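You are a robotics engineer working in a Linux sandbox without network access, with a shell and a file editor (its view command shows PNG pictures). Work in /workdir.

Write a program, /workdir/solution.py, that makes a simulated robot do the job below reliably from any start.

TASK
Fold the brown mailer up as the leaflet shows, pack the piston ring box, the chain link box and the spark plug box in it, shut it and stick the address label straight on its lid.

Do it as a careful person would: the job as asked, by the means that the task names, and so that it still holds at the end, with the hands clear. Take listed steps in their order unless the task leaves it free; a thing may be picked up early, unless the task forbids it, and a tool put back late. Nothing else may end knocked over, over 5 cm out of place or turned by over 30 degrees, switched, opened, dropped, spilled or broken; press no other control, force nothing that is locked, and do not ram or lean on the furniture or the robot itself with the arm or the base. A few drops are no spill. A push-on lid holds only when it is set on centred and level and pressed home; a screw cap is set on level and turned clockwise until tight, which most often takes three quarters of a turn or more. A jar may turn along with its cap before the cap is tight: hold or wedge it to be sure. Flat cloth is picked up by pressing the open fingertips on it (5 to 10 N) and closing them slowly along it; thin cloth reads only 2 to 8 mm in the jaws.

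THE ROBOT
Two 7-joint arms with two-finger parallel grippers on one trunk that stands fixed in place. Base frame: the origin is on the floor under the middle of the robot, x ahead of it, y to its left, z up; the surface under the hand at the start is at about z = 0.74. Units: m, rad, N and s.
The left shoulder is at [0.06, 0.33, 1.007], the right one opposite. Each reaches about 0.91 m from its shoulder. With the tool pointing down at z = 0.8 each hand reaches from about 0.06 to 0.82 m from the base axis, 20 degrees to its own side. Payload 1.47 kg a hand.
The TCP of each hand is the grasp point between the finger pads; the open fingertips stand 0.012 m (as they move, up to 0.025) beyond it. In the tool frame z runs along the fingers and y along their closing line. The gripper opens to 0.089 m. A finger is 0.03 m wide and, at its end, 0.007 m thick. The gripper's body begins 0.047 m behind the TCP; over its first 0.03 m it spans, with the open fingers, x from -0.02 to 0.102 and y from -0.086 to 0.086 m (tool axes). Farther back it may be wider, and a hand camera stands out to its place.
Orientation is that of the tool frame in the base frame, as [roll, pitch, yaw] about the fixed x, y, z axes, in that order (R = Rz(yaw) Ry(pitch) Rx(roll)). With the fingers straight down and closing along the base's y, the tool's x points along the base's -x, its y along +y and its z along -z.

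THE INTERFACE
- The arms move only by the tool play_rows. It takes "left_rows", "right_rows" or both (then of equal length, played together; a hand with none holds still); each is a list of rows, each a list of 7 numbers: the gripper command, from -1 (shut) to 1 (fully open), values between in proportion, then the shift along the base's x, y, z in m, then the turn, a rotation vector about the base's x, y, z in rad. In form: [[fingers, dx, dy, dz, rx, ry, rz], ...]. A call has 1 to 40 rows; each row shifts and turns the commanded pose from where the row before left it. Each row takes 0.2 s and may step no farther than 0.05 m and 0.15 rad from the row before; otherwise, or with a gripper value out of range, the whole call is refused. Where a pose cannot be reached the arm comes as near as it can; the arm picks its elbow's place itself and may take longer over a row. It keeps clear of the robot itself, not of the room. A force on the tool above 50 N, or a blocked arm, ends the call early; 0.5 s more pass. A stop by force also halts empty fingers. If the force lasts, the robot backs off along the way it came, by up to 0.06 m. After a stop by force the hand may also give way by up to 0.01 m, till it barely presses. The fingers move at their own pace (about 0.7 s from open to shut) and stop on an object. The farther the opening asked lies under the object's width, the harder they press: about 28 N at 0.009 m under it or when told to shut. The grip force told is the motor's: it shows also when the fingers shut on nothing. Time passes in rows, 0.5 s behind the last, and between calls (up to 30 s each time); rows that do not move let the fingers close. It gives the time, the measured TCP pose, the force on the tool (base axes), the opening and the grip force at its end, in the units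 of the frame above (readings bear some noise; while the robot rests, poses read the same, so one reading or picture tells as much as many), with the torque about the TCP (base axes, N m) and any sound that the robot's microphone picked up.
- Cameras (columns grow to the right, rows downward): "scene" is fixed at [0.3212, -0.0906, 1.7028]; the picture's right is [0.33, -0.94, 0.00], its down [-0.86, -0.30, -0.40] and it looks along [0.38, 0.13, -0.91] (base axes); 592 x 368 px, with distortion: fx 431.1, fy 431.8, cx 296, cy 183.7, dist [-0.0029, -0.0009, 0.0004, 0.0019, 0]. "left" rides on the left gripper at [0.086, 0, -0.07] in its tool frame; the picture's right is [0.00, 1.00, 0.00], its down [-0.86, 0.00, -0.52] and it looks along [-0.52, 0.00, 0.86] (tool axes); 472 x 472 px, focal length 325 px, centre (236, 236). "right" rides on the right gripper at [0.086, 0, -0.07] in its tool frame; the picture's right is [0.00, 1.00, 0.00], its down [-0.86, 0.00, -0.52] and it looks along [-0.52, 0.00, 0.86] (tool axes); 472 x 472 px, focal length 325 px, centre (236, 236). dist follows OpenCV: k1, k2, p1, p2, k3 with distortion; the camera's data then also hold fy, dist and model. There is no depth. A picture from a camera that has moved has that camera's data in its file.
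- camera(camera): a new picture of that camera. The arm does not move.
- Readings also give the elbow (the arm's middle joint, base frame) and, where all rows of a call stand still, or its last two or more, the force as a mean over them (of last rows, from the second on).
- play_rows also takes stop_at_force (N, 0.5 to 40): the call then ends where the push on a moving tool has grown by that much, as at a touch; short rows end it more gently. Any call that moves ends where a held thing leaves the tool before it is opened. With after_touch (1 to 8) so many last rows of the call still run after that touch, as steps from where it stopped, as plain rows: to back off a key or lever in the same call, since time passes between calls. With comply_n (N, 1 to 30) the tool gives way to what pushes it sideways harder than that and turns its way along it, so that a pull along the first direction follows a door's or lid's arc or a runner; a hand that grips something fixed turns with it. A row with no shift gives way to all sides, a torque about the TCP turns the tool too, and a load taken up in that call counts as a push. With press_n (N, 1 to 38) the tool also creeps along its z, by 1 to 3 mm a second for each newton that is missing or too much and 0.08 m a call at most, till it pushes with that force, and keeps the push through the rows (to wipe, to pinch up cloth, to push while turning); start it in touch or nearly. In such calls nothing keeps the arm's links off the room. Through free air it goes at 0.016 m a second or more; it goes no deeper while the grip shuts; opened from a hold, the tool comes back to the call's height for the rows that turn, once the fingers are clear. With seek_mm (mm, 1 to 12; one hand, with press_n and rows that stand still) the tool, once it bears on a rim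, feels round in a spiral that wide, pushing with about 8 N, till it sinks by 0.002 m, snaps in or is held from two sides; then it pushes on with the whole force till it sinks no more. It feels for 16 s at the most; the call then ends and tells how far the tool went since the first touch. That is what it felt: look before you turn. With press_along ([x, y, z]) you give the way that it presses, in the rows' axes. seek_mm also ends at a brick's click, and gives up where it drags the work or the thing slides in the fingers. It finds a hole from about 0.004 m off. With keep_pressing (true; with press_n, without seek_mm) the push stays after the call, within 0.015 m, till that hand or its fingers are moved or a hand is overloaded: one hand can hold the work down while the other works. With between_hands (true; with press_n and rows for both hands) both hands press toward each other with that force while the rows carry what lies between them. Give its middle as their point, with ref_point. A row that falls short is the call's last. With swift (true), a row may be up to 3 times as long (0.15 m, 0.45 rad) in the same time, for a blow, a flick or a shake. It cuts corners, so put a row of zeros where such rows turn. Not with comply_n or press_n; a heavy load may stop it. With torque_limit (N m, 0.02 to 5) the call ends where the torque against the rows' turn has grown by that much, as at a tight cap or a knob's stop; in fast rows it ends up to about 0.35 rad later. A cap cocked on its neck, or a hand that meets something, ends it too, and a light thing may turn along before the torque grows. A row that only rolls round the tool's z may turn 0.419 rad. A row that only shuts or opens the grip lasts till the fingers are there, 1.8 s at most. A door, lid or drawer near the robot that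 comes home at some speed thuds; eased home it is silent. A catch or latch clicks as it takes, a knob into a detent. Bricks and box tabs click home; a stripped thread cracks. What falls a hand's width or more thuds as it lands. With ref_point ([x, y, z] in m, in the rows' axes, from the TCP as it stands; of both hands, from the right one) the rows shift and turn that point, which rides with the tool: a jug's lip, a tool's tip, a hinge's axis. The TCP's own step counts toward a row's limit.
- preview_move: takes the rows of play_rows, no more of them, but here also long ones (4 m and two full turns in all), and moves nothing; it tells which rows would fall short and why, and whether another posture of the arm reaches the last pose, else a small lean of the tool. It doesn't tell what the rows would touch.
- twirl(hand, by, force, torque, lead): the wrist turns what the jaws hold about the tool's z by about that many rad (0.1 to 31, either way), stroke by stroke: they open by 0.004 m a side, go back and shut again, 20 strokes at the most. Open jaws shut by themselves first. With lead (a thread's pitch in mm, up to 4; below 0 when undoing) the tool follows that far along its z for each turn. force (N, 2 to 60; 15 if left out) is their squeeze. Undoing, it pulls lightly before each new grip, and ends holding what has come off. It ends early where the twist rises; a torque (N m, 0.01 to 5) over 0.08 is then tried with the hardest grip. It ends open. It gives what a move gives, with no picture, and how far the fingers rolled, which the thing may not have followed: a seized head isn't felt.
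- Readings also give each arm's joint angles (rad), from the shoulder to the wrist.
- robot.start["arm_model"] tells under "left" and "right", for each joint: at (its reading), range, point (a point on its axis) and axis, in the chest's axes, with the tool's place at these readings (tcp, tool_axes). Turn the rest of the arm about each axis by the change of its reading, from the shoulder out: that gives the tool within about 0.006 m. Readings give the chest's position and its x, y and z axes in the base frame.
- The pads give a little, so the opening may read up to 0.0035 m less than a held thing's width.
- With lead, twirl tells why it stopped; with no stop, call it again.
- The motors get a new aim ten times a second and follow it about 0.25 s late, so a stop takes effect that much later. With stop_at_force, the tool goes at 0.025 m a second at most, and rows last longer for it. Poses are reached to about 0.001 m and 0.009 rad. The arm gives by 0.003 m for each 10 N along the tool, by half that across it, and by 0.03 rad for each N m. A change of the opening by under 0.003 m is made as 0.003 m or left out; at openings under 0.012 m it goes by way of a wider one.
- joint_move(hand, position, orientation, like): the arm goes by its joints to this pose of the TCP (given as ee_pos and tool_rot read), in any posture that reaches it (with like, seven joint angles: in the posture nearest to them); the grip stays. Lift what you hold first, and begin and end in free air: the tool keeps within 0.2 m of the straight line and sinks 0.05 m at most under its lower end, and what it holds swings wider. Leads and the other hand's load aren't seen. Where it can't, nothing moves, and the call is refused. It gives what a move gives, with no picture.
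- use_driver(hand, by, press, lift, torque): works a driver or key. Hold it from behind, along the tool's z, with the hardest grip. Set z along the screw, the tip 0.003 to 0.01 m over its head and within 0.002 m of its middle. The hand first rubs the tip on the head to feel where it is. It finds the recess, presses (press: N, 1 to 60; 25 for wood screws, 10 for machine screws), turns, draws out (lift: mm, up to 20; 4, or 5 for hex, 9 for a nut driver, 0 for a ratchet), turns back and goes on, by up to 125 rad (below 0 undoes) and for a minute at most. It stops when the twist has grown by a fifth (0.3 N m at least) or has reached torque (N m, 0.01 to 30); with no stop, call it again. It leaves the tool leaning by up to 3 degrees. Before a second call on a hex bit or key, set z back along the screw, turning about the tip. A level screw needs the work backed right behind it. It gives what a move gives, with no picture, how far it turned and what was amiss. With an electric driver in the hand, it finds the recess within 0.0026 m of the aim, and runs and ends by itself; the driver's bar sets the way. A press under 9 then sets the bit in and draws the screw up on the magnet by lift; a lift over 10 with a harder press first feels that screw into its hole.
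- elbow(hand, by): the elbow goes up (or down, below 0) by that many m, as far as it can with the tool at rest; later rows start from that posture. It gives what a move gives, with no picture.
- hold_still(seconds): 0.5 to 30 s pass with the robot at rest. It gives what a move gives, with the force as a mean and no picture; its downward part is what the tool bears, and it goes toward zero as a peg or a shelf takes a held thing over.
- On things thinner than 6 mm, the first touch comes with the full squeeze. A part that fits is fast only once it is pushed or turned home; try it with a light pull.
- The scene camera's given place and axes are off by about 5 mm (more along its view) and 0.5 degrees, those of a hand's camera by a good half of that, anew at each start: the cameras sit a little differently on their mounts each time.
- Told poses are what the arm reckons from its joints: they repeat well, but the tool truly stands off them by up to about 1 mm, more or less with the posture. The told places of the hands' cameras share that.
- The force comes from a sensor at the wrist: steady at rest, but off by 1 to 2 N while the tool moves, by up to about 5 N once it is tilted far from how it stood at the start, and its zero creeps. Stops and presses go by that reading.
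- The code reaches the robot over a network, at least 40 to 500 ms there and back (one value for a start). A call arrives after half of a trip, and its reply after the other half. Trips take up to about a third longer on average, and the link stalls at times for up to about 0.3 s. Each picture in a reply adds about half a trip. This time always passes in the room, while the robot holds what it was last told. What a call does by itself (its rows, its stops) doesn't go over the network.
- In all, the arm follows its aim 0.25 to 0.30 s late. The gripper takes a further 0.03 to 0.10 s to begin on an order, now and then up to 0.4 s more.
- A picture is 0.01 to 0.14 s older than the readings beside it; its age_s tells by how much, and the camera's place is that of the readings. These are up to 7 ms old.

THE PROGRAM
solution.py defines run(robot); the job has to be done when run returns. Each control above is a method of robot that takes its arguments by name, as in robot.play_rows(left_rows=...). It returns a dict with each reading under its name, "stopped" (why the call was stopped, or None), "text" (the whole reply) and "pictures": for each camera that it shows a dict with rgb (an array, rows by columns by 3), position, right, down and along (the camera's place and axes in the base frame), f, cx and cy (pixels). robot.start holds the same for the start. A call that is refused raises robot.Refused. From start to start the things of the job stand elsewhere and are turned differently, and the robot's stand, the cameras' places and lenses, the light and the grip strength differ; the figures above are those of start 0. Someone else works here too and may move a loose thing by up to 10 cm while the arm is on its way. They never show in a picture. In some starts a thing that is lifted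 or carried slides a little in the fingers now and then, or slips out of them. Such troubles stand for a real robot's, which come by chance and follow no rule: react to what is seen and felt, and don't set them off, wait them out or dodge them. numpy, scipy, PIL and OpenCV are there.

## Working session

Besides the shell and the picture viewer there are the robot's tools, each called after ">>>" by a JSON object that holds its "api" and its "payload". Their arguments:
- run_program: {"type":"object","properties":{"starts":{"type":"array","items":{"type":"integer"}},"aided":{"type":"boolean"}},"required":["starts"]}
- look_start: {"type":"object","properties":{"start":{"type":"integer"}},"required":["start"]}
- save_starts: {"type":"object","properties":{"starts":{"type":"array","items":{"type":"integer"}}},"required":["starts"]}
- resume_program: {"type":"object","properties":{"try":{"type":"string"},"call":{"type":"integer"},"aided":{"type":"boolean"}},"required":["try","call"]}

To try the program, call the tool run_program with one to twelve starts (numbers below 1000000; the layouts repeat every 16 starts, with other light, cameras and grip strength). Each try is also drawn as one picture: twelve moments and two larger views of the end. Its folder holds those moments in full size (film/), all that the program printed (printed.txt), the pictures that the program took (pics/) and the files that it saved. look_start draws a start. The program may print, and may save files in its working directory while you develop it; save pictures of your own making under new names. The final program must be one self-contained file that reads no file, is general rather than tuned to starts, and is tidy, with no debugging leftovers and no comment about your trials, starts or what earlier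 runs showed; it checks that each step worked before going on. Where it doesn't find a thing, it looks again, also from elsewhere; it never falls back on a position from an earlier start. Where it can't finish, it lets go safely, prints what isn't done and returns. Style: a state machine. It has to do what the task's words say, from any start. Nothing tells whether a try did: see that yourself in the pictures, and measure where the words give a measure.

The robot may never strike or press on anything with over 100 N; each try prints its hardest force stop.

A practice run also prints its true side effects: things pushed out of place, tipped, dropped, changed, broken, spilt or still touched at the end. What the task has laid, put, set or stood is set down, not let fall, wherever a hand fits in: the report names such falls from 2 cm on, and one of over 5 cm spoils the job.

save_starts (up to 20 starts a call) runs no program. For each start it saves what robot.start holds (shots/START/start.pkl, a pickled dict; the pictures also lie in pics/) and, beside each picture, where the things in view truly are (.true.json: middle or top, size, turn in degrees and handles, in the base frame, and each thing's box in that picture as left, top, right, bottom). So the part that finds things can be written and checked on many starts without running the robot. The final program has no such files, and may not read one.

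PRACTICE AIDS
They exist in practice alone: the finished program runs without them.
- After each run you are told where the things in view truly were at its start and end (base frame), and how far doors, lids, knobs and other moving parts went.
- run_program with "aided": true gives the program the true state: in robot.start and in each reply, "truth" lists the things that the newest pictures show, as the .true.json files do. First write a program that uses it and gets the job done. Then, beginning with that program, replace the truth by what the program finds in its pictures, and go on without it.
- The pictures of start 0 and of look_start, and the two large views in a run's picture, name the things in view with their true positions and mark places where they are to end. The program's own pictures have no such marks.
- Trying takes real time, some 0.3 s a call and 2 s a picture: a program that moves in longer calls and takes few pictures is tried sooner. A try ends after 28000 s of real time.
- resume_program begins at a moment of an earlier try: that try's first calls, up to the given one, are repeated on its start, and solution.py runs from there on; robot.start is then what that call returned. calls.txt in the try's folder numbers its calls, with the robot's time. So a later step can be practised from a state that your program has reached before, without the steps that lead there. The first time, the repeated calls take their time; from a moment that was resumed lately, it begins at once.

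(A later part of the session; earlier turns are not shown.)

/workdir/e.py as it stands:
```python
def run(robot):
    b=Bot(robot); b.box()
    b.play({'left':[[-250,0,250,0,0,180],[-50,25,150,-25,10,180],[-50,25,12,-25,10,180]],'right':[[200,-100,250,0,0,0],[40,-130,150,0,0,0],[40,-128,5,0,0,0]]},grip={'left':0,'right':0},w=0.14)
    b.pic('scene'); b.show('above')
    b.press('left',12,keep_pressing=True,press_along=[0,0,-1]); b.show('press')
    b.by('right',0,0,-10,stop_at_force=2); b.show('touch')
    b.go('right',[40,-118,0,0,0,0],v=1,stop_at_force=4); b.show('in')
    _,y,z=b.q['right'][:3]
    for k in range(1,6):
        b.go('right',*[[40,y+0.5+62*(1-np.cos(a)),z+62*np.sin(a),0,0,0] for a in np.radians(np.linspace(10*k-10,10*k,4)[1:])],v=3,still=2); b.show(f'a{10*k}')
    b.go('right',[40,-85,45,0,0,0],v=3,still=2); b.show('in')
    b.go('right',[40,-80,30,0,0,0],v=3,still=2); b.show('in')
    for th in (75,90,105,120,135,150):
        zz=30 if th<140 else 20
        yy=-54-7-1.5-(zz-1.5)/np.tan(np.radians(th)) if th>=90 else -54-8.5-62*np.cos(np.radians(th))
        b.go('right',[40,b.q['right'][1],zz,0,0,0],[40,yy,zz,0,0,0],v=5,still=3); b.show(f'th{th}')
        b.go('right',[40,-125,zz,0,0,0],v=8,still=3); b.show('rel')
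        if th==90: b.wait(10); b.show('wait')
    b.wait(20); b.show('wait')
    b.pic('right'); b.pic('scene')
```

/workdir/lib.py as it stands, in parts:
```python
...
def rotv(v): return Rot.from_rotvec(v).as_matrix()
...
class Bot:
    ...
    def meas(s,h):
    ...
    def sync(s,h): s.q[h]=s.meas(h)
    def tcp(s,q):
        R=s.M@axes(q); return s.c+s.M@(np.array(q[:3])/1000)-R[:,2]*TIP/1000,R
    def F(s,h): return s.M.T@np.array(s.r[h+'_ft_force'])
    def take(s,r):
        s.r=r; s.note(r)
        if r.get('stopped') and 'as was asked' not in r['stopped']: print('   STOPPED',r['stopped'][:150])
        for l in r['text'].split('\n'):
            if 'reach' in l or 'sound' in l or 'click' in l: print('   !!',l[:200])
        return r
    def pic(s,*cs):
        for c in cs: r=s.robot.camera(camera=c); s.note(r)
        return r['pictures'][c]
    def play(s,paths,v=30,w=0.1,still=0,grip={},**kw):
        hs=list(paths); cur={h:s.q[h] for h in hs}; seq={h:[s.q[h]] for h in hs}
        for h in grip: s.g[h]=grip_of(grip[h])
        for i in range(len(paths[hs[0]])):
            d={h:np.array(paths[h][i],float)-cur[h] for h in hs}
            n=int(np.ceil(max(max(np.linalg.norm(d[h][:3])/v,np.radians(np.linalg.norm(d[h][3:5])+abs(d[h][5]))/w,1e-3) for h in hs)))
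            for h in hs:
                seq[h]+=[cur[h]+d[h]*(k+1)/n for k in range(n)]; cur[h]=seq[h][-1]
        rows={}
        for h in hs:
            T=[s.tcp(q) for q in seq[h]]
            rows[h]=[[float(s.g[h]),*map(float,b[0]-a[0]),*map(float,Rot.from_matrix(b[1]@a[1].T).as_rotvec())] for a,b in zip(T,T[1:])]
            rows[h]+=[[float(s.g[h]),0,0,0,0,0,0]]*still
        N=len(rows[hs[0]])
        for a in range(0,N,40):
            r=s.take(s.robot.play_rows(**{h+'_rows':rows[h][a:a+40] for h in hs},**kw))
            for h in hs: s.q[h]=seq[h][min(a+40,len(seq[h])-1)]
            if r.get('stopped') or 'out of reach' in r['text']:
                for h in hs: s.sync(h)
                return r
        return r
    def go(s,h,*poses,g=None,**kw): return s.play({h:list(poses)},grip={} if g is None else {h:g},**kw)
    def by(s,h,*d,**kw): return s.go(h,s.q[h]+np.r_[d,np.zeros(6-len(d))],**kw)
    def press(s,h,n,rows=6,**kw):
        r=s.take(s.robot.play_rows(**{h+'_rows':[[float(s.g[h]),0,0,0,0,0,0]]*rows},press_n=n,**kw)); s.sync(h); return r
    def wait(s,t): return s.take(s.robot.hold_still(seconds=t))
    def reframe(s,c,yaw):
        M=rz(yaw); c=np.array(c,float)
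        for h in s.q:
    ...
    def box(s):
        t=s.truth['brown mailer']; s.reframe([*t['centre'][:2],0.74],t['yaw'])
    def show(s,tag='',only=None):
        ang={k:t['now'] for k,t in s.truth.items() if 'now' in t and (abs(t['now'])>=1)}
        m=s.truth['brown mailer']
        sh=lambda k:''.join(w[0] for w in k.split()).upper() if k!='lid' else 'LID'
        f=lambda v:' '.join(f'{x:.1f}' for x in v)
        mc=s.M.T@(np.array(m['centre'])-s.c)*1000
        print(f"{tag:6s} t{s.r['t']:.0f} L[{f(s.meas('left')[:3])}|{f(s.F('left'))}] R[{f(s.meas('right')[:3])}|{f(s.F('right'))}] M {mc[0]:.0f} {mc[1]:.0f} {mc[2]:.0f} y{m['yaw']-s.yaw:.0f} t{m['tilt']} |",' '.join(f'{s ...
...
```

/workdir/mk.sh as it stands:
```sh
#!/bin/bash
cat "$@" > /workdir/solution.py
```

>>> {"api": "run_program", "payload": {"starts": [14], "aided": true}}

```text
start 14: the program ran to its end; ended at 108 s after 29 calls; force stops 0; side effects: parcel is still touched; picture: runs/005_start14/film.png
truly, at the start (base frame, m): brown mailer middle [0.528, 0.063, 0.741], turned -91.0 degrees; piston ring box middle [0.742, 0.257, 0.748], turned -129.0 degrees; brown mailer inside top [0.532, 0.062, 0.743], turned -91.0 degrees; chain link box middle [0.659, 0.275, 0.748], turned -154.0 degrees; spark plug box middle [0.634, 0.371, 0.75], turned 124.0 degrees; address label middle [0.582, -0.234, 0.815], turned -118.0 degrees; brown mailer right front ear middle [0.442, -0.047, 0.741], turned to -0.0 degrees (shut 90.0, open 0.0); brown mailer right wall top middle [0.525, -0.095, 0.741], turned to 0.0 degrees (shut 90.0, open 0.0); brown mailer right inner wall middle [0.525, -0.129, 0.741], turned to 0.0 degrees (shut 90.0, open 0.0); brown mailer right outer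 wall middle [0.526, -0.06, 0.741], turned to -0.0 degrees (shut 90.0, open 0.0); new camshaft middle [0.43, 0.676, 0.768], turned -90.0 degrees; brown mailer right back ear middle [0.61, -0.05, 0.741], turned to 0.0 degrees (shut 90.0, open 0.0); brown mailer front wall middle [0.443, 0.064, 0.741], turned to 0.0 degrees (shut 90.0, open 0.0); label feeder middle [0.625, -0.257, 0.777], turned -118.0 degrees; new cylinder barrel middle [0.44, 0.528, 0.778], turned -90.0 degrees; dowel block middle [0.43, 0.757, 0.749], turned -90.0 degrees
truly, at the end (base frame, m): brown mailer middle [0.53, 0.062, 0.741], turned -91.0 degrees; piston ring box middle [0.742, 0.257, 0.748], turned -129.0 degrees; brown mailer inside top [0.534, 0.062, 0.743], turned -91.0 degrees; chain link box middle [0.659, 0.275, 0.748], turned -154.0 degrees; spark plug box middle [0.634, 0.371, 0.75], turned 124.0 degrees; address label middle [0.582, -0.234, 0.815], turned -118.0 degrees; brown mailer front wall middle [0.445, 0.063, 0.742], turned to -0.0 degrees (shut 90.0, open 0.0); brown mailer left outer wall middle [0.532, 0.184, 0.742], turned to 0.0 degrees (shut 90.0, open 0.0); brown mailer back wall middle [0.616, 0.06, 0.741], turned to 0.0 degrees (shut 90.0, open 0.0); brown mailer right front ear middle [0.444, -0.048, 0.742], turned to -0.0 degrees (shut 90.0, open 0.0); brown mailer left wall top middle [0.533, 0.219, 0.742], turned to -0.0 degrees (shut 90.0, open 0.0); brown mailer left front ear middle [0.448, 0.175, 0.741], turned to 0.0 degrees (shut 90.0, open 0.0); brown mailer left inner wall middle [0.533, 0.253, 0.742], turned to -0.0 degrees (shut 90.0, open 0.0); brown mailer left lid wing middle [0.702, 0.162, 0.741], turned to 0.0 degrees (shut 90.0, open 0.0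); brown mailer lid middle [0.7, 0.059, 0.742], turned to -0.0 degrees (shut 90.0, open 0.0); brown mailer right outer wall middle [0.528, -0.061, 0.742], turned to -0.0 degrees (shut 90.0, open 0.0)
truly, parts that move: brown mailer right front ear turns from 90 (shut) to 0 (open) degrees: -0 at the start, -0 to -0 on the way, -0 at the end; brown mailer right wall top turns from 90 (shut) to 0 (open) degrees: 0 at the start, 0 to 0 on the way, -0 at the end; brown mailer right inner wall turns from 90 (shut) to 0 (open) degrees: 0 at the start, 0 to 0 on the way, 0 at the end; brown mailer right outer wall turns from 90 (shut) to 0 (open) degrees: -0 at the start, -0 to -0 on the way, -0 at the end; brown mailer right back ear turns from 90 (shut) to 0 (open) degrees: 0 at the start, 0 to 0 on the way, 0 at the end; brown mailer front wall turns from 90 (shut) to 0 (open) degrees: 0 at the start, 0 to 0 on the way, -0 at the end; brown mailer left outer wall turns from 90 (shut) to 0 (open) degrees: -0 at the start, -0 to -0 on the way, 0 at the end; brown mailer left wall top turns from 90 (shut) to 0 (open) degrees: 0 at the start, 0 to 0 on the way, -0 at the end
above  t11 L[-49.2 26.1 14.0|-0.1 -0.0 0.3] R[38.7 -126.2 3.6|0.1 0.0 0.3] M 0 0 1 y0 t0 | 
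press  t13 L[-49.3 27.6 8.6|-0.9 -4.2 12.2] R[38.6 -126.7 4.1|-0.2 0.1 0.0] M 1 1 1 y0 t0 | 
touch  t14 L[-49.3 27.6 8.6|-0.8 -3.9 12.0] R[38.6 -127.2 -0.3|0.2 0.0 0.4] M 1 1 1 y0 t0 | 
in     t17 L[-49.1 28.2 8.3|-0.5 -2.4 11.4] R[38.8 -120.4 1.9|0.9 -1.1 3.1] M 1 2 1 y0 t0 | 
a10    t19 L[-49.1 28.1 8.3|-0.7 -2.5 11.3] R[41.1 -119.1 10.2|-0.2 0.1 -0.3] M 1 2 1 y0 t0 | 
a20    t21 L[-49.2 28.3 8.3|-0.3 -2.7 11.3] R[40.6 -116.0 21.1|-0.1 0.1 -0.2] M 1 2 1 y0 t0 | 
a30    t23 L[-49.2 28.3 8.3|-0.4 -2.5 11.4] R[40.6 -111.0 31.3|-0.2 0.2 -0.3] M 1 2 1 y0 t0 | 
a40    t26 L[-49.2 28.3 8.3|-0.5 -2.5 11.3] R[40.1 -105.7 39.5|-0.1 0.1 -0.2] M 1 2 1 y0 t0 | 
a50    t28 L[-49.2 28.4 8.3|-0.5 -2.3 11.3] R[39.9 -97.8 47.1|-0.3 -0.0 -0.1] M 1 2 1 y0 t0 | 
in     t30 L[-49.2 28.4 8.3|-0.5 -2.2 11.3] R[40.1 -85.1 42.9|-0.1 0.1 0.0] M 1 2 1 y0 t0 | 
in     t32 L[-49.2 28.4 8.3|-0.4 -2.2 11.3] R[40.0 -79.7 27.2|-0.0 0.2 -0.1] M 1 2 1 y0 t0 | 
th75   t34 L[-49.2 28.4 8.3|-0.4 -2.3 11.1] R[39.5 -78.7 27.5|-0.1 0.1 0.0] M 1 2 1 y0 t0 | 
rel    t36 L[-49.2 28.5 8.3|-0.3 -2.8 12.9] R[40.3 -125.3 27.3|-0.2 0.2 -0.1] M 1 2 1 y0 t0 | 
th90   t40 L[-49.2 28.5 8.3|0.2 -2.2 11.1] R[40.6 -62.3 27.4|-0.2 0.1 0.0] M 1 2 1 y0 t0 | 
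rel    t43 L[-49.1 28.6 8.3|0.0 -2.2 11.1] R[40.9 -124.6 27.7|-0.1 0.3 -0.2] M 1 2 1 y0 t0 | 
wait   t54 L[-49.1 28.7 8.3|0.0 -1.8 11.0] R[40.9 -124.6 27.7|-0.0 0.2 0.1] M 1 2 1 y0 t0 | 
th105  t58 L[-49.1 28.6 8.4|0.4 -1.3 12.0] R[40.5 -54.0 27.6|-0.0 0.1 -0.2] M 1 2 1 y0 t0 | 
rel    t61 L[-49.1 28.6 8.4|0.8 -1.2 12.0] R[41.0 -124.4 27.4|-0.0 0.3 -0.2] M 1 2 1 y0 t0 | 
th120  t66 L[-49.1 28.7 8.4|0.8 -1.0 11.9] R[41.9 -45.8 27.5|-0.0 0.2 0.0] M 1 2 1 y0 t0 | 
rel    t69 L[-49.1 28.7 8.4|0.7 -1.0 11.7] R[42.2 -124.6 27.6|-0.1 0.3 0.0] M 1 2 1 y0 t0 | 
th135  t75 L[-49.1 28.7 8.4|0.7 -1.0 12.1] R[42.3 -33.9 27.9|0.1 0.0 -0.1] M 1 2 1 y0 t0 | 
rel    t78 L[-49.1 28.7 8.4|0.8 -1.0 11.9] R[42.4 -124.8 27.3|0.1 0.3 0.2] M 1 2 1 y0 t0 | 
th150  t84 L[-49.1 28.7 8.4|0.7 -1.0 11.8] R[42.6 -29.6 17.6|0.2 0.2 0.1] M 1 2 1 y0 t0 | 
rel    t87 L[-49.1 28.7 8.4|0.6 -0.7 12.1] R[43.2 -124.5 17.7|0.1 0.3 0.2] M 1 2 1 y0 t0 | 
wait   t108 L[-49.0 28.9 8.6|0.7 -0.6 12.0] R[43.2 -124.5 17.7|0.2 0.1 0.2] M 1 2 1 y0 t0 |
```

```bash
cd /workdir; python3 - <<'EOF'
s=open('lib.py').read()
a=s.index("        rows={}\n"); b=s.index("    def go(s")
s=s[:a]+'''        rows={}
        for h in hs:
            T=[s.tcp(q) for q in seq[h]]; p,R=T[0]; rows[h]=[]
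            for p1,R1 in T[1:]:
                d=np.round(p1-p,4); e=np.round(Rot.from_matrix(R1@R.T).as_rotvec(),3); p=p+d; R=rotv(e)@R
                rows[h].append([float(s.g[h]),*map(float,d),*map(float,e)])
            rows[h]+=[[float(s.g[h]),0,0,0,0,0,0]]*still
        N=len(rows[hs[0]])
        for a in range(0,N,40):
            r=s.take(s.robot.play_rows(**{h+'_rows':rows[h][a:a+40] for h in hs},**kw))
            for h in hs: s.q[h]=seq[h][min(a+40,len(seq[h])-1)]
            if r.get('stopped') and 'as was asked' in r['stopped']:
                for h in hs:
                    S=np.array(seq[h]); m=s.meas(h)[:3]; D=S[1:]-S[:-1]
                    t=np.clip(((m-S[:-1,:3])*D[:,:3]).sum(1)/np.maximum((D[:,:3]**2).sum(1),1e-9),0,1)
                    Q=S[:-1]+t[:,None]*D; s.q[h]=Q[np.argmin(np.linalg.norm(Q[:,:3]-m,axis=1))]
                return r
            if r.get('stopped') or 'out of reach' in r['text']:
                for h in hs: s.sync(h)
                return r
        return r
'''+s[b:]
open('lib.py','w').write(s)
s=open('e.py').read()
s=s.replace("    b.go('right',[40,-118,0,0,0,0],v=1,stop_at_force=4); b.show('in')\n","""    print(b.q['right']); b.by('right',0,0,-1,still=2); b.show('pre')
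    for y in (-126,-124.5,-123,-122,-121):
        b.by('right',0,y-b.q['right'][1],0,v=1,still=2); b.show('in')
""")
open('e.py','w').write(s)
EOF
./mk.sh lib.py e.py
```

```text
(no output)
```

>>> {"api": "run_program", "payload": {"starts": [14], "aided": true}}

```text
start 14: the program ran to its end; ended at 114 s after 34 calls; force stops 0; side effects: parcel is still touched; picture: runs/006_start14/film.png
truly, at the start (base frame, m): brown mailer middle [0.528, 0.063, 0.741], turned -91.0 degrees; piston ring box middle [0.742, 0.257, 0.748], turned -129.0 degrees; brown mailer inside top [0.532, 0.062, 0.743], turned -91.0 degrees; chain link box middle [0.659, 0.275, 0.748], turned -154.0 degrees; spark plug box middle [0.634, 0.371, 0.75], turned 124.0 degrees; address label middle [0.582, -0.234, 0.815], turned -118.0 degrees; brown mailer right front ear middle [0.442, -0.047, 0.741], turned to -0.0 degrees (shut 90.0, open 0.0); brown mailer right wall top middle [0.525, -0.095, 0.741], turned to 0.0 degrees (shut 90.0, open 0.0); brown mailer right inner wall middle [0.525, -0.129, 0.741], turned to 0.0 degrees (shut 90.0, open 0.0); brown mailer right outer wall middle [0.526, -0.06, 0.741], turned to -0.0 degrees (shut 90.0, open 0.0); new camshaft middle [0.43, 0.676, 0.768], turned -90.0 degrees; brown mailer right back ear middle [0.61, -0.05, 0.741], turned to 0.0 degrees (shut 90.0, open 0.0); brown mailer front wall middle [0.443, 0.064, 0.741], turned to 0.0 degrees (shut 90.0, open 0.0); label feeder middle [0.625, -0.257, 0.777], turned -118.0 degrees; new cylinder barrel middle [0.44, 0.528, 0.778], turned -90.0 degrees; dowel block middle [0.43, 0.757, 0.749], turned -90.0 degrees
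truly, at the end (base frame, m): brown mailer middle [0.53, 0.062, 0.741], turned -91.0 degrees; piston ring box middle [0.742, 0.257, 0.748], turned -129.0 degrees; brown mailer inside top [0.534, 0.062, 0.743], turned -91.0 degrees; chain link box middle [0.659, 0.275, 0.748], turned -154.0 degrees; spark plug box middle [0.634, 0.371, 0.75], turned 124.0 degrees; address label middle [0.582, -0.234, 0.815], turned -118.0 degrees; brown mailer front wall middle [0.445, 0.063, 0.742], turned to 0.3 degrees (shut 90.0, open 0.0); brown mailer left outer wall middle [0.532, 0.184, 0.742], turned to 0.0 degrees (shut 90.0, open 0.0); brown mailer back wall middle [0.616, 0.061, 0.741], turned to 0.0 degrees (shut 90.0, open 0.0); brown mailer right front ear middle [0.445, -0.048, 0.742], turned to 0.0 degrees (shut 90.0, open 0.0); brown mailer left wall top middle [0.532, 0.219, 0.742], turned to -0.0 degrees (shut 90.0, open 0.0); brown mailer left front ear middle [0.448, 0.174, 0.742], turned to -0.0 degrees (shut 90.0, open 0.0); brown mailer left inner wall middle [0.533, 0.253, 0.742], turned to -0.0 degrees (shut 90.0, open 0.0); brown mailer left lid wing middle [0.701, 0.163, 0.741], turned to 0.0 degrees (shut 90.0, open 0.0); brown mailer lid middle [0.7, 0.06, 0.742], turned to -0.0 degrees (shut 90.0, open 0.0); brown mailer right outer wall middle [0.529, -0.061, 0.742], turned to -0.0 degrees (shut 90.0, open 0.0)
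truly, parts that move: brown mailer right front ear turns from 90 (shut) to 0 (open) degrees: -0 at the start, -0 to -0 on the way, 0 at the end; brown mailer right wall top turns from 90 (shut) to 0 (open) degrees: 0 at the start, 0 to 0 on the way, -0 at the end; brown mailer right inner wall turns from 90 (shut) to 0 (open) degrees: 0 at the start, 0 to 0 on the way, 0 at the end; brown mailer right outer wall turns from 90 (shut) to 0 (open) degrees: -0 at the start, -0 to -0 on the way, -0 at the end; brown mailer right back ear turns from 90 (shut) to 0 (open) degrees: 0 at the start, 0 to 0 on the way, 0 at the end; brown mailer front wall turns from 90 (shut) to 0 (open) degrees: 0 at the start, 0 to 0.4 on the way, 0.3 at the end; brown mailer left outer wall turns from 90 (shut) to 0 (open) degrees: -0 at the start, -0 to -0 on the way, 0 at the end; brown mailer left wall top turns from 90 (shut) to 0 (open) degrees: 0 at the start, 0 to 0 on the way, -0 at the end
.0 -3.8 11.8] R[39.4 -128.0 -0.4|0.1 0.2 2.0] M 1 1 1 y0 t0 | 
in     t17 L[-49.6 26.2 8.2|-0.8 -3.6 11.4] R[39.1 -127.3 -0.2|0.4 -1.9 3.3] M 1 1 1 y0 t0 | 
in     t18 L[-49.6 26.2 8.2|-0.8 -3.6 11.4] R[39.3 -124.9 -0.2|-0.2 -1.0 2.7] M 1 1 1 y0 t0 | 
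in     t20 L[-49.6 26.3 8.2|-0.9 -3.6 11.5] R[39.7 -124.2 -0.4|-0.5 -1.5 2.7] M 1 1 1 y0 t0 | 
in     t21 L[-49.6 26.4 8.2|-0.9 -3.3 11.4] R[39.5 -123.2 -0.3|0.2 -2.0 3.1] M 1 1 1 y0 t0 | 
in     t22 L[-49.6 26.4 8.2|-0.7 -3.2 11.2] R[39.4 -123.1 -0.3|1.0 -3.7 4.1] M 1 1 1 y0 t0 | 
a10    t24 L[-49.5 26.8 8.3|-0.5 -2.2 11.0] R[39.7 -119.5 9.6|-0.1 0.3 -0.1] M 1 2 1 y0 t0 | 
a20    t27 L[-49.5 26.9 8.2|-0.4 -2.8 12.7] R[39.4 -117.2 20.1|-0.2 0.2 0.0] M 1 2 1 y0 t0 | 
a30    t29 L[-49.5 26.9 8.2|-0.5 -2.8 12.6] R[39.8 -112.5 29.5|-0.3 0.1 -0.1] M 1 2 1 y0 t0 | 
a40    t31 L[-49.5 26.9 8.2|-0.4 -3.0 12.5] R[39.7 -106.3 38.6|-0.1 0.1 0.0] M 1 2 1 y0 t0 | 
a50    t34 L[-49.5 27.0 8.2|-0.4 -2.7 12.7] R[39.4 -98.4 45.8|-0.0 0.3 -0.2] M 1 2 1 y0 t0 | 
in     t36 L[-49.5 27.0 8.2|-0.3 -2.8 12.7] R[39.5 -84.9 44.7|-0.3 0.1 0.0] M 1 2 1 y0 t0 | 
in     t38 L[-49.5 27.0 8.2|-0.3 -2.7 12.4] R[39.6 -80.1 30.0|-0.2 0.1 -0.2] M 1 2 1 y0 t0 | 
th75   t39 L[-49.5 27.1 8.2|-0.4 -2.5 12.5] R[39.3 -79.1 30.1|-0.2 0.2 -0.2] M 1 2 1 y0 t0 | 
rel    t42 L[-49.5 27.1 8.2|-0.4 -2.5 12.4] R[39.3 -124.9 30.1|0.1 0.3 -0.1] M 1 2 1 y0 t0 | 
th90   t46 L[-49.5 27.1 8.2|-0.3 -2.3 12.4] R[39.4 -62.9 30.0|-0.0 0.1 -0.2] M 1 2 1 y0 t0 | 
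rel    t49 L[-49.5 27.2 8.2|-0.4 -2.3 12.4] R[39.2 -125.0 30.0|-0.0 0.1 -0.1] M 1 2 1 y0 t0 | 
wait   t59 L[-49.5 27.3 8.2|-0.4 -2.1 12.2] R[39.2 -124.9 30.1|0.1 0.2 -0.1] M 1 2 1 y0 t0 | 
th105  t64 L[-49.4 27.3 8.2|-0.4 -1.9 12.1] R[39.7 -55.4 29.8|-0.0 0.1 0.0] M 1 2 1 y0 t0 | 
rel    t67 L[-49.3 27.7 8.4|-0.1 -1.9 12.2] R[39.5 -124.9 29.8|-0.0 0.4 -0.1] M 1 2 1 y0 t0 | 
th120  t72 L[-49.3 27.7 8.4|0.0 -1.9 12.0] R[39.8 -46.1 29.9|0.1 -0.1 0.1] M 1 2 1 y0 t0 | 
rel    t75 L[-49.3 27.7 8.4|-0.3 -1.7 12.0] R[39.3 -125.2 29.7|0.2 0.2 0.0] M 1 2 1 y0 t0 | 
th135  t80 L[-49.3 27.8 8.4|-0.1 -1.7 12.2] R[39.7 -34.1 30.0|0.2 0.2 0.0] M 1 2 1 y0 t0 | 
rel    t84 L[-49.3 27.8 8.4|-0.2 -1.8 12.2] R[39.5 -125.3 29.6|0.2 0.4 0.3] M 1 2 1 y0 t0 | 
th150  t89 L[-49.3 27.8 8.4|0.0 -1.6 12.0] R[39.7 -30.9 19.8|0.3 0.2 0.1] M 1 2 1 y0 t0 | 
rel    t93 L[-49.3 27.9 8.4|-0.1 -1.3 12.0] R[39.1 -125.0 19.7|-0.0 0.3 0.1] M 1 2 1 y0 t0 | 
wait   t113 L[-49.3 28.0 8.5|0.1 -1.3 12.1] R[39.2 -124.9 19.7|0.1 0.2 0.0] M 1 2 1 y0 t0 |
```

```bash
cd /workdir; cat > e.py <<'EOF'
def run(robot):
    b=Bot(robot); b.box()
    b.play({'left':[[-250,0,250,0,0,180],[-60,25,150,-30,10,180],[-60,25,14,-30,10,180]],'right':[[200,-100,250,0,0,0],[50,-130,150,0,0,0],[50,-128,15,0,0,0]]},grip={'left':0,'right':0},w=0.14)
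    b.pic('scene')
    b.press('left',20,keep_pressing=True,press_along=[0,0,-1]); b.show('press')
    def test(tag,gap,lean,push):
        # card-side corner of the working finger relative to the tip point
        a=np.radians(lean); ext=0 if gap==0 else -12.3
        off=7 if gap==0 else -44.4
        low=(7 if lean<0 else -7) if gap==0 else (-44.4 if lean<0 else -51.4)
        def at(y,z): return [50,y-off*np.cos(a)-ext*np.sin(a),z-low*np.sin(a)+ext*np.cos(a),0,-lean,0]
        b.go('right',at(-122,25),g=gap,still=4); b.go('right',at(-122,4),v=10)
        b.by('right',0,0,-10,stop_at_force=1.5); z=b.q['right'][2]-at(0,0)[2]-0.5
        b.box0=(b.M.T@(np.array(b.truth['brown mailer']['centre'])-b.c)*1000)[1]; e=-116.5+b.box0
        b.go('right',at(e+push,z),v=1.5,still=2); f0=b.F('right')
        out=[]
        for k in range(1,4):
            b.go('right',*[at(e+push+62*(1-np.cos(t)),z+62*np.sin(t)) for t in np.radians(np.linspace(15*k-15,15*k,6)[1:])],v=3,still=2)
            out.append((b.truth['front wall']['now'],*np.round(b.F('right')[1:],1).tolist()))
        b.go('right',at(-130,50),v=10,still=2)
        print(tag,gap,lean,push,'z',round(z,1),'box',round(b.box0),f0,out,'rel',b.truth['front wall']['now'])
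    test('pad',89,6,2.5)
    test('pad',89,6,1.5)
    test('pad',89,12,2.5)
    test('out',0,0,2.5)
    test('out',0,0,4)
    test('out',0,-5,2.5)
    b.go('left',[-150,0,150,-30,0,180]); b.go('right',[100,0,200,0,0,0],g=30)
    b.go('right',[60,0,200,0,0,0]); b.go('left',[-60,0,150,-60,0,180]); b.pic('left')
EOF
./mk.sh lib.py e.py
```

```text
(no output)
```

>>> {"api": "run_program", "payload": {"starts": [14], "aided": true}}

```text
start 14: the program ran to its end; ended at 129 s after 57 calls; force stops 0; side effects: none; picture: runs/007_start14/film.png
truly, at the start (base frame, m): brown mailer middle [0.528, 0.063, 0.741], turned -91.0 degrees; piston ring box middle [0.742, 0.257, 0.748], turned -129.0 degrees; brown mailer inside top [0.532, 0.062, 0.743], turned -91.0 degrees; chain link box middle [0.659, 0.275, 0.748], turned -154.0 degrees; spark plug box middle [0.634, 0.371, 0.75], turned 124.0 degrees; address label middle [0.582, -0.234, 0.815], turned -118.0 degrees; brown mailer right front ear middle [0.442, -0.047, 0.741], turned to -0.0 degrees (shut 90.0, open 0.0); brown mailer right wall top middle [0.525, -0.095, 0.741], turned to 0.0 degrees (shut 90.0, open 0.0); brown mailer right inner wall middle [0.525, -0.129, 0.741], turned to 0.0 degrees (shut 90.0, open 0.0); brown mailer right outer wall middle [0.526, -0.06, 0.741], turned to -0.0 degrees (shut 90.0, open 0.0); new camshaft middle [0.43, 0.676, 0.768], turned -90.0 degrees; brown mailer right back ear middle [0.61, -0.05, 0.741], turned to 0.0 degrees (shut 90.0, open 0.0); brown mailer front wall middle [0.443, 0.064, 0.741], turned to 0.0 degrees (shut 90.0, open 0.0); label feeder middle [0.625, -0.257, 0.777], turned -118.0 degrees; new cylinder barrel middle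 [0.44, 0.528, 0.778], turned -90.0 degrees; dowel block middle [0.43, 0.757, 0.749], turned -90.0 degrees
truly, at the end (base frame, m): brown mailer middle [0.535, 0.059, 0.742], turned -88.0 degrees; piston ring box middle [0.742, 0.257, 0.748], turned -129.0 degrees; brown mailer inside top [0.539, 0.06, 0.743], turned -88.0 degrees; chain link box middle [0.659, 0.275, 0.748], turned -154.0 degrees; spark plug box middle [0.634, 0.371, 0.75], turned 124.0 degrees; address label middle [0.582, -0.234, 0.815], turned -118.0 degrees; brown mailer left outer wall middle [0.531, 0.182, 0.742], turned to 0.0 degrees (shut 90.0, open 0.0); brown mailer left wall top middle [0.53, 0.217, 0.742], turned to -0.0 degrees (shut 90.0, open 0.0); brown mailer left front ear middle [0.448, 0.168, 0.742], turned to 0.0 degrees (shut 90.0, open 0.0); brown mailer left back ear middle [0.616, 0.173, 0.742], turned to 0.1 degrees (shut 90.0, open 0.0); brown mailer left inner wall middle [0.529, 0.251, 0.742], turned to -0.0 degrees (shut 90.0, open 0.0); brown mailer front wall middle [0.45, 0.057, 0.742], turned to 0.7 degrees (shut 90.0, open 0.0); brown mailer back wall middle [0.621, 0.062, 0.742], turned to 0.0 degrees (shut 90.0, open 0.0); brown mailer left lid wing middle [0.701, 0.168, 0.742], turned to 0.0 degrees (shut 90.0, open 0.0); brown mailer right outer wall middle [0.539, -0.063, 0.742], turned to 0.0 degrees (shut 90.0, open 0.0); brown mailer right front ear middle [0.455, -0.054, 0.742], turned to -0.0 degrees (shut 90.0, open 0.0)
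truly, parts that move: brown mailer right front ear turns from 90 (shut) to 0 (open) degrees: -0 at the start, -0 to -0 on the way, -0 at the end; brown mailer right wall top turns from 90 (shut) to 0 (open) degrees: 0 at the start, 0 to 0 on the way, -0 at the end; brown mailer right inner wall turns from 90 (shut) to 0 (open) degrees: 0 at the start, 0 to 0 on the way, -0 at the end; brown mailer right outer wall turns from 90 (shut) to 0 (open) degrees: -0 at the start, -0 to 0.1 on the way, 0 at the end; brown mailer right back ear turns from 90 (shut) to 0 (open) degrees: 0 at the start, 0 to 0 on the way, 0 at the end; brown mailer front wall turns from 90 (shut) to 0 (open) degrees: 0 at the start, 0 to 1 on the way, 0.7 at the end; brown mailer left outer wall turns from 90 (shut) to 0 (open) degrees: -0 at the start, -0 to 0.1 on the way, 0 at the end; brown mailer left wall top turns from 90 (shut) to 0 (open) degrees: 0 at the start, 0 to 0 on the way, -0 at the end
press  t13 L[-60.0 26.2 9.3|-3.2 -7.0 20.2] R[49.6 -128.3 15.0|-0.0 0.1 -0.1] M 1 1 1 y0 t0 | 
pad 89 6 2.5 z -0.8 box 1 [ 0.461  -3.4925  3.2   ] [(1.0, 0.0, -0.3), (1.0, 0.2, -0.3), (1.0, -0.0, -0.2)] rel 1.0
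pad 89 6 1.5 z -0.9 box 3 [-0.0686 -1.8015  2.5   ] [(1.0, 0.2, -0.1), (1.0, 0.1, -0.3), (1.0, 0.1, -0.2)] rel 1.0
pad 89 12 2.5 z -1.2 box 4 [ 1.0627 -3.582   3.4   ] [(0.8, 0.2, -0.5), (0.8, 0.1, -0.3), (0.8, 0.3, -0.2)] rel 0.8
out 0 0 2.5 z -0.7 box 5 [ 0.9627 -3.5837  3.5   ] [(0.7, 0.2, 0.1), (0.7, 0.3, -0.1), (0.7, 0.4, 0.0)] rel 0.7
out 0 0 4 z -0.9 box 5 [-0.5318 -3.9099  3.    ] [(0.7, 0.1, 0.0), (0.7, 0.2, 0.0), (0.7, 0.1, 0.0)] rel 0.7
out 0 -5 2.5 z -1.1 box 7 [ 0.9679 -3.8837  3.9   ] [(0.7, 0.2, 0.0), (0.7, 0.0, 0.0), (0.7, 0.3, 0.1)] rel 0.7
```

```bash
cd /workdir; ls runs/007_start14/pics; python3 -c "
import cv2, numpy as np, glob
f=sorted(glob.glob('runs/007_start14/pics/*_left.png'))[-1]
im=cv2.imread(f); im=(255*(im/255.)**0.55).astype(np.uint8)
cv2.imwrite('tmp/a.png',cv2.resize(im,None,fx=2,fy=2,interpolation=cv2.INTER_CUBIC))
"
cat > e.py <<'EOF'
def run(robot):
    b=Bot(robot); b.box()
    b.play({'left':[[-250,0,250,0,0,180],[-40,0,150,-30,0,180],[-40,0,14,-30,0,180]],'right':[[200,-100,250,0,0,0],[30,-130,150,20,0,0],[50,-128,15,0,0,0]]},grip={'left':0,'right':0},w=0.14)
    b.pic('scene')
    b.press('left',20,keep_pressing=True,press_along=[0,0,-1]); b.show('press')
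    def test(tag,gap,lean,push):
        a=np.radians(lean); ext=0 if gap==0 else -12.3
        off=7 if gap==0 else -44.4
        low=(7 if lean<0 else -7) if gap==0 else (-44.4 if lean<0 else -51.4)
        def at(y,z): return [50,y-off*np.cos(a)-ext*np.sin(a),z-low*np.sin(a)+ext*np.cos(a),0,-lean,0]
        b.go('right',at(-122,25),g=gap,still=4); b.go('right',at(-122,4),v=10)
        b.by('right',0,0,-10,stop_at_force=1.5); z=b.q['right'][2]-at(0,0)[2]
        b.box0=(b.M.T@(np.array(b.truth['brown mailer']['centre'])-b.c)*1000)[1]; e=-116.5+b.box0
        b.go('right',at(e+push,z),v=1.5,still=2); b.show(tag)
        for t in np.radians([1,2,4,8,15,25]):
            b.go('right',at(e+push+62*(1-np.cos(t)),z+62*np.sin(t)),v=2,still=1); b.show(f'{np.degrees(t):.0f}')
        b.go('right',at(-130,50),v=10,still=2)
    test('pad',89,4,7)
    test('out',0,0,7)
EOF
./mk.sh lib.py e.py
```

```text
000_left.json
000_left.png
000_right.json
000_right.png
000_scene.json
000_scene.png
004_scene.json
004_scene.png
077_left.json
077_left.png
```

View /workdir/tmp/a.png

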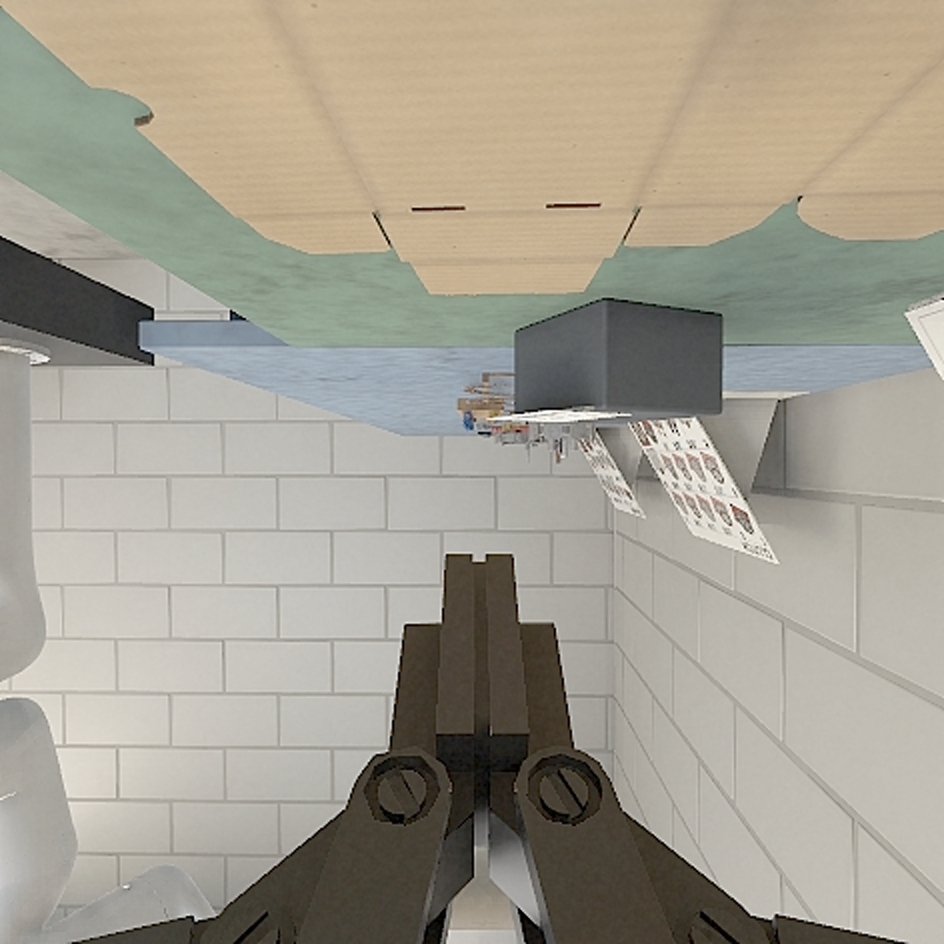

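>>> {"api": "run_program", "payload": {"starts": [14], "aided": true}}

```text
start 14: the program ran to its end; ended at 49 s after 26 calls; force stops 0; side effects: parcel is still touched; picture: runs/008_start14/film.png
truly, at the start (base frame, m): brown mailer middle [0.528, 0.063, 0.741], turned -91.0 degrees; piston ring box middle [0.742, 0.257, 0.748], turned -129.0 degrees; brown mailer inside top [0.532, 0.062, 0.743], turned -91.0 degrees; chain link box middle [0.659, 0.275, 0.748], turned -154.0 degrees; spark plug box middle [0.634, 0.371, 0.75], turned 124.0 degrees; address label middle [0.582, -0.234, 0.815], turned -118.0 degrees; brown mailer right front ear middle [0.442, -0.047, 0.741], turned to -0.0 degrees (shut 90.0, open 0.0); brown mailer right wall top middle [0.525, -0.095, 0.741], turned to 0.0 degrees (shut 90.0, open 0.0); brown mailer right inner wall middle [0.525, -0.129, 0.741], turned to 0.0 degrees (shut 90.0, open 0.0); brown mailer right outer wall middle [0.526, -0.06, 0.741], turned to -0.0 degrees (shut 90.0, open 0.0); new camshaft middle [0.43, 0.676, 0.768], turned -90.0 degrees; brown mailer right back ear middle [0.61, -0.05, 0.741], turned to 0.0 degrees (shut 90.0, open 0.0); brown mailer front wall middle [0.443, 0.064, 0.741], turned to 0.0 degrees (shut 90.0, open 0.0); label feeder middle [0.625, -0.257, 0.777], turned -118.0 degrees; new cylinder barrel middle [0.44, 0.528, 0.778], turned -90.0 degrees; dowel block middle [0.43, 0.757, 0.749], turned -90.0 degrees
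truly, at the end (base frame, m): brown mailer middle [0.536, 0.062, 0.741], turned -89.0 degrees; piston ring box middle [0.742, 0.257, 0.748], turned -129.0 degrees; brown mailer inside top [0.54, 0.062, 0.743], turned -89.0 degrees; chain link box middle [0.659, 0.275, 0.748], turned -154.0 degrees; spark plug box middle [0.634, 0.371, 0.75], turned 124.0 degrees; address label middle [0.582, -0.234, 0.815], turned -118.0 degrees; brown mailer left outer wall middle [0.533, 0.185, 0.741], turned to 0.0 degrees (shut 90.0, open 0.0); brown mailer front wall middle [0.451, 0.06, 0.741], turned to 0.0 degrees (shut 90.0, open 0.0); brown mailer back wall middle [0.622, 0.064, 0.741], turned to 0.0 degrees (shut 90.0, open 0.0); brown mailer left back ear middle [0.618, 0.175, 0.742], turned to 0.0 degrees (shut 90.0, open 0.0); brown mailer left front ear middle [0.45, 0.172, 0.742], turned to 0.0 degrees (shut 90.0, open 0.0); brown mailer left wall top middle [0.533, 0.219, 0.742], turned to -0.0 degrees (shut 90.0, open 0.0); brown mailer right front ear middle [0.454, -0.051, 0.742], turned to 0.0 degrees (shut 90.0, open 0.0); brown mailer left inner wall middle [0.532, 0.254, 0.742], turned to -0.0 degrees (shut 90.0, open 0.0); brown mailer right outer wall middle [0.538, -0.06, 0.742], turned to 0.0 degrees (shut 90.0, open 0.0); brown mailer left lid wing middle [0.703, 0.168, 0.742], turned to 0.0 degrees (shut 90.0, open 0.0)
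truly, parts that move: brown mailer right front ear turns from 90 (shut) to 0 (open) degrees: -0 at the start, -0 to -0 on the way, 0 at the end; brown mailer right wall top turns from 90 (shut) to 0 (open) degrees: 0 at the start, 0 to 0 on the way, -0 at the end; brown mailer right inner wall turns from 90 (shut) to 0 (open) degrees: 0 at the start, 0 to 0 on the way, -0 at the end; brown mailer right outer wall turns from 90 (shut) to 0 (open) degrees: -0 at the start, -0 to 0.1 on the way, 0 at the end; brown mailer right back ear turns from 90 (shut) to 0 (open) degrees: 0 at the start, 0 to 0 on the way, 0 at the end; brown mailer front wall turns from 90 (shut) to 0 (open) degrees: 0 at the start, 0 to 5.7 on the way, 0 at the end; brown mailer left outer wall turns from 90 (shut) to 0 (open) degrees: -0 at the start, -0 to -0 on the way, 0 at the end; brown mailer left wall top turns from 90 (shut) to 0 (open) degrees: 0 at the start, 0 to 0 on the way, -0 at the end
press  t13 L[-39.5 1.2 9.3|-2.4 -7.3 20.0] R[49.8 -128.3 15.5|-0.0 0.1 -0.1] M 1 1 1 y0 t0 | 
pad    t20 L[-39.7 4.3 9.5|-1.4 -2.4 18.7] R[49.8 -66.3 -9.4|2.1 -5.2 1.8] M 1 5 1 y1 t0 | 
1      t21 L[-39.7 4.4 9.5|-1.3 -2.4 18.7] R[49.9 -66.3 -9.0|1.1 -4.0 0.0] M 1 5 1 y1 t0 | 
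2      t22 L[-39.7 4.5 9.4|-1.7 -3.5 20.7] R[50.0 -65.9 -7.9|0.9 -3.4 -0.6] M 1 5 1 y1 t0 | FW=1
4      t24 L[-39.7 4.5 9.4|-1.8 -3.0 20.9] R[50.2 -65.8 -6.2|0.6 -3.0 -0.9] M 1 5 1 y1 t0 | FW=3
8      t25 L[-39.6 4.7 9.4|-1.8 -2.8 20.7] R[50.0 -64.9 -2.1|1.0 -3.3 -1.4] M 1 5 1 y1 t0 | FW=6
15     t27 L[-39.6 4.7 9.4|-1.7 -2.7 20.7] R[49.6 -61.6 6.4|-0.1 0.1 0.0] M 1 5 1 y1 t0 | 
25     t29 L[-39.6 4.7 9.4|-1.6 -2.7 20.9] R[50.2 -57.8 17.3|-0.2 0.1 -0.1] M 1 5 1 y1 t0 | 
out    t38 L[-39.6 5.8 9.4|-1.3 -0.9 19.4] R[50.3 -115.0 -0.2|1.2 -6.3 2.1] M 1 7 1 y2 t0 | 
1      t39 L[-39.6 5.9 9.4|-1.4 -0.9 19.4] R[50.4 -114.7 -0.2|1.4 -5.4 0.4] M 1 7 1 y2 t0 | 
2      t40 L[-39.6 6.1 9.4|-1.0 -0.6 19.5] R[50.5 -114.2 0.4|0.9 -4.8 -0.6] M 1 7 1 y2 t0 | 
4      t42 L[-39.6 6.1 9.4|-1.2 -0.8 19.2] R[50.5 -114.1 2.1|1.2 -4.0 -0.7] M 1 8 1 y2 t0 | FW=2
8      t43 L[-39.7 6.1 9.4|-1.1 -0.5 19.2] R[50.5 -114.0 6.0|0.8 -3.5 -1.6] M 1 8 1 y2 t0 | FW=6
15     t45 L[-39.7 6.2 9.4|-1.1 -0.5 19.3] R[49.9 -109.2 15.3|0.1 0.1 -0.1] M 1 8 1 y2 t0 | 
25     t47 L[-39.6 6.2 9.4|-1.0 -0.3 19.4] R[49.9 -105.9 25.6|0.0 -0.1 -0.3] M 1 8 1 y2 t0 |
```

```bash
cd /workdir; cat > e.py <<'EOF'
def run(robot):
    b=Bot(robot); b.box()
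    b.play({'left':[[-250,0,250,0,0,180],[-40,25,150,-30,0,180],[-40,25,12,-30,0,180]],'right':[[200,-100,250,0,0,0],[30,-130,150,20,0,0],[45,-127,5,0,0,0]]},grip={'left':0,'right':0},w=0.14)
    b.pic('scene')
    b.go('left',[-40,20,2,-30,0,180],v=2,still=2); b.show('press')
    def at(y,z): return [45,y-7,z,0,0,0]
    b.go('right',at(-120,-0.7),v=2); e=-116.5+13
    b.go('right',at(e,-0.7),v=1.5,still=2); b.show('in')
    for t in np.radians([4,8,12,16,20,25,30,38,46]):
        b.go('right',at(e+62*(1-np.cos(t))-6*np.sin(t),62*np.sin(t)),v=2,still=1); b.show(f'{np.degrees(t):.0f}')
    y=b.q['right'][1]
    b.go('right',[45,y,25,0,0,0],v=3,still=2); b.show('dn')
    for th in (70,90,110,130,150):
        zz=30 if th<140 else 22
        yy=-54-7-1.5-(zz-1.5)/np.tan(np.radians(th)) if th>=90 else -54-12-62*np.cos(np.radians(th))
        b.go('right',[45,b.q['right'][1],zz,0,0,0],[45,yy+5,zz,0,0,0],v=5,still=3); b.show(f'th{th}')
        b.go('right',[45,-115,zz,0,0,0],v=8,still=3); b.show('rel')
        if th==90: b.wait(10); b.show('wait')
    b.wait(20); b.show('wait')
EOF
./mk.sh lib.py e.py
```

```text
(no output)
```

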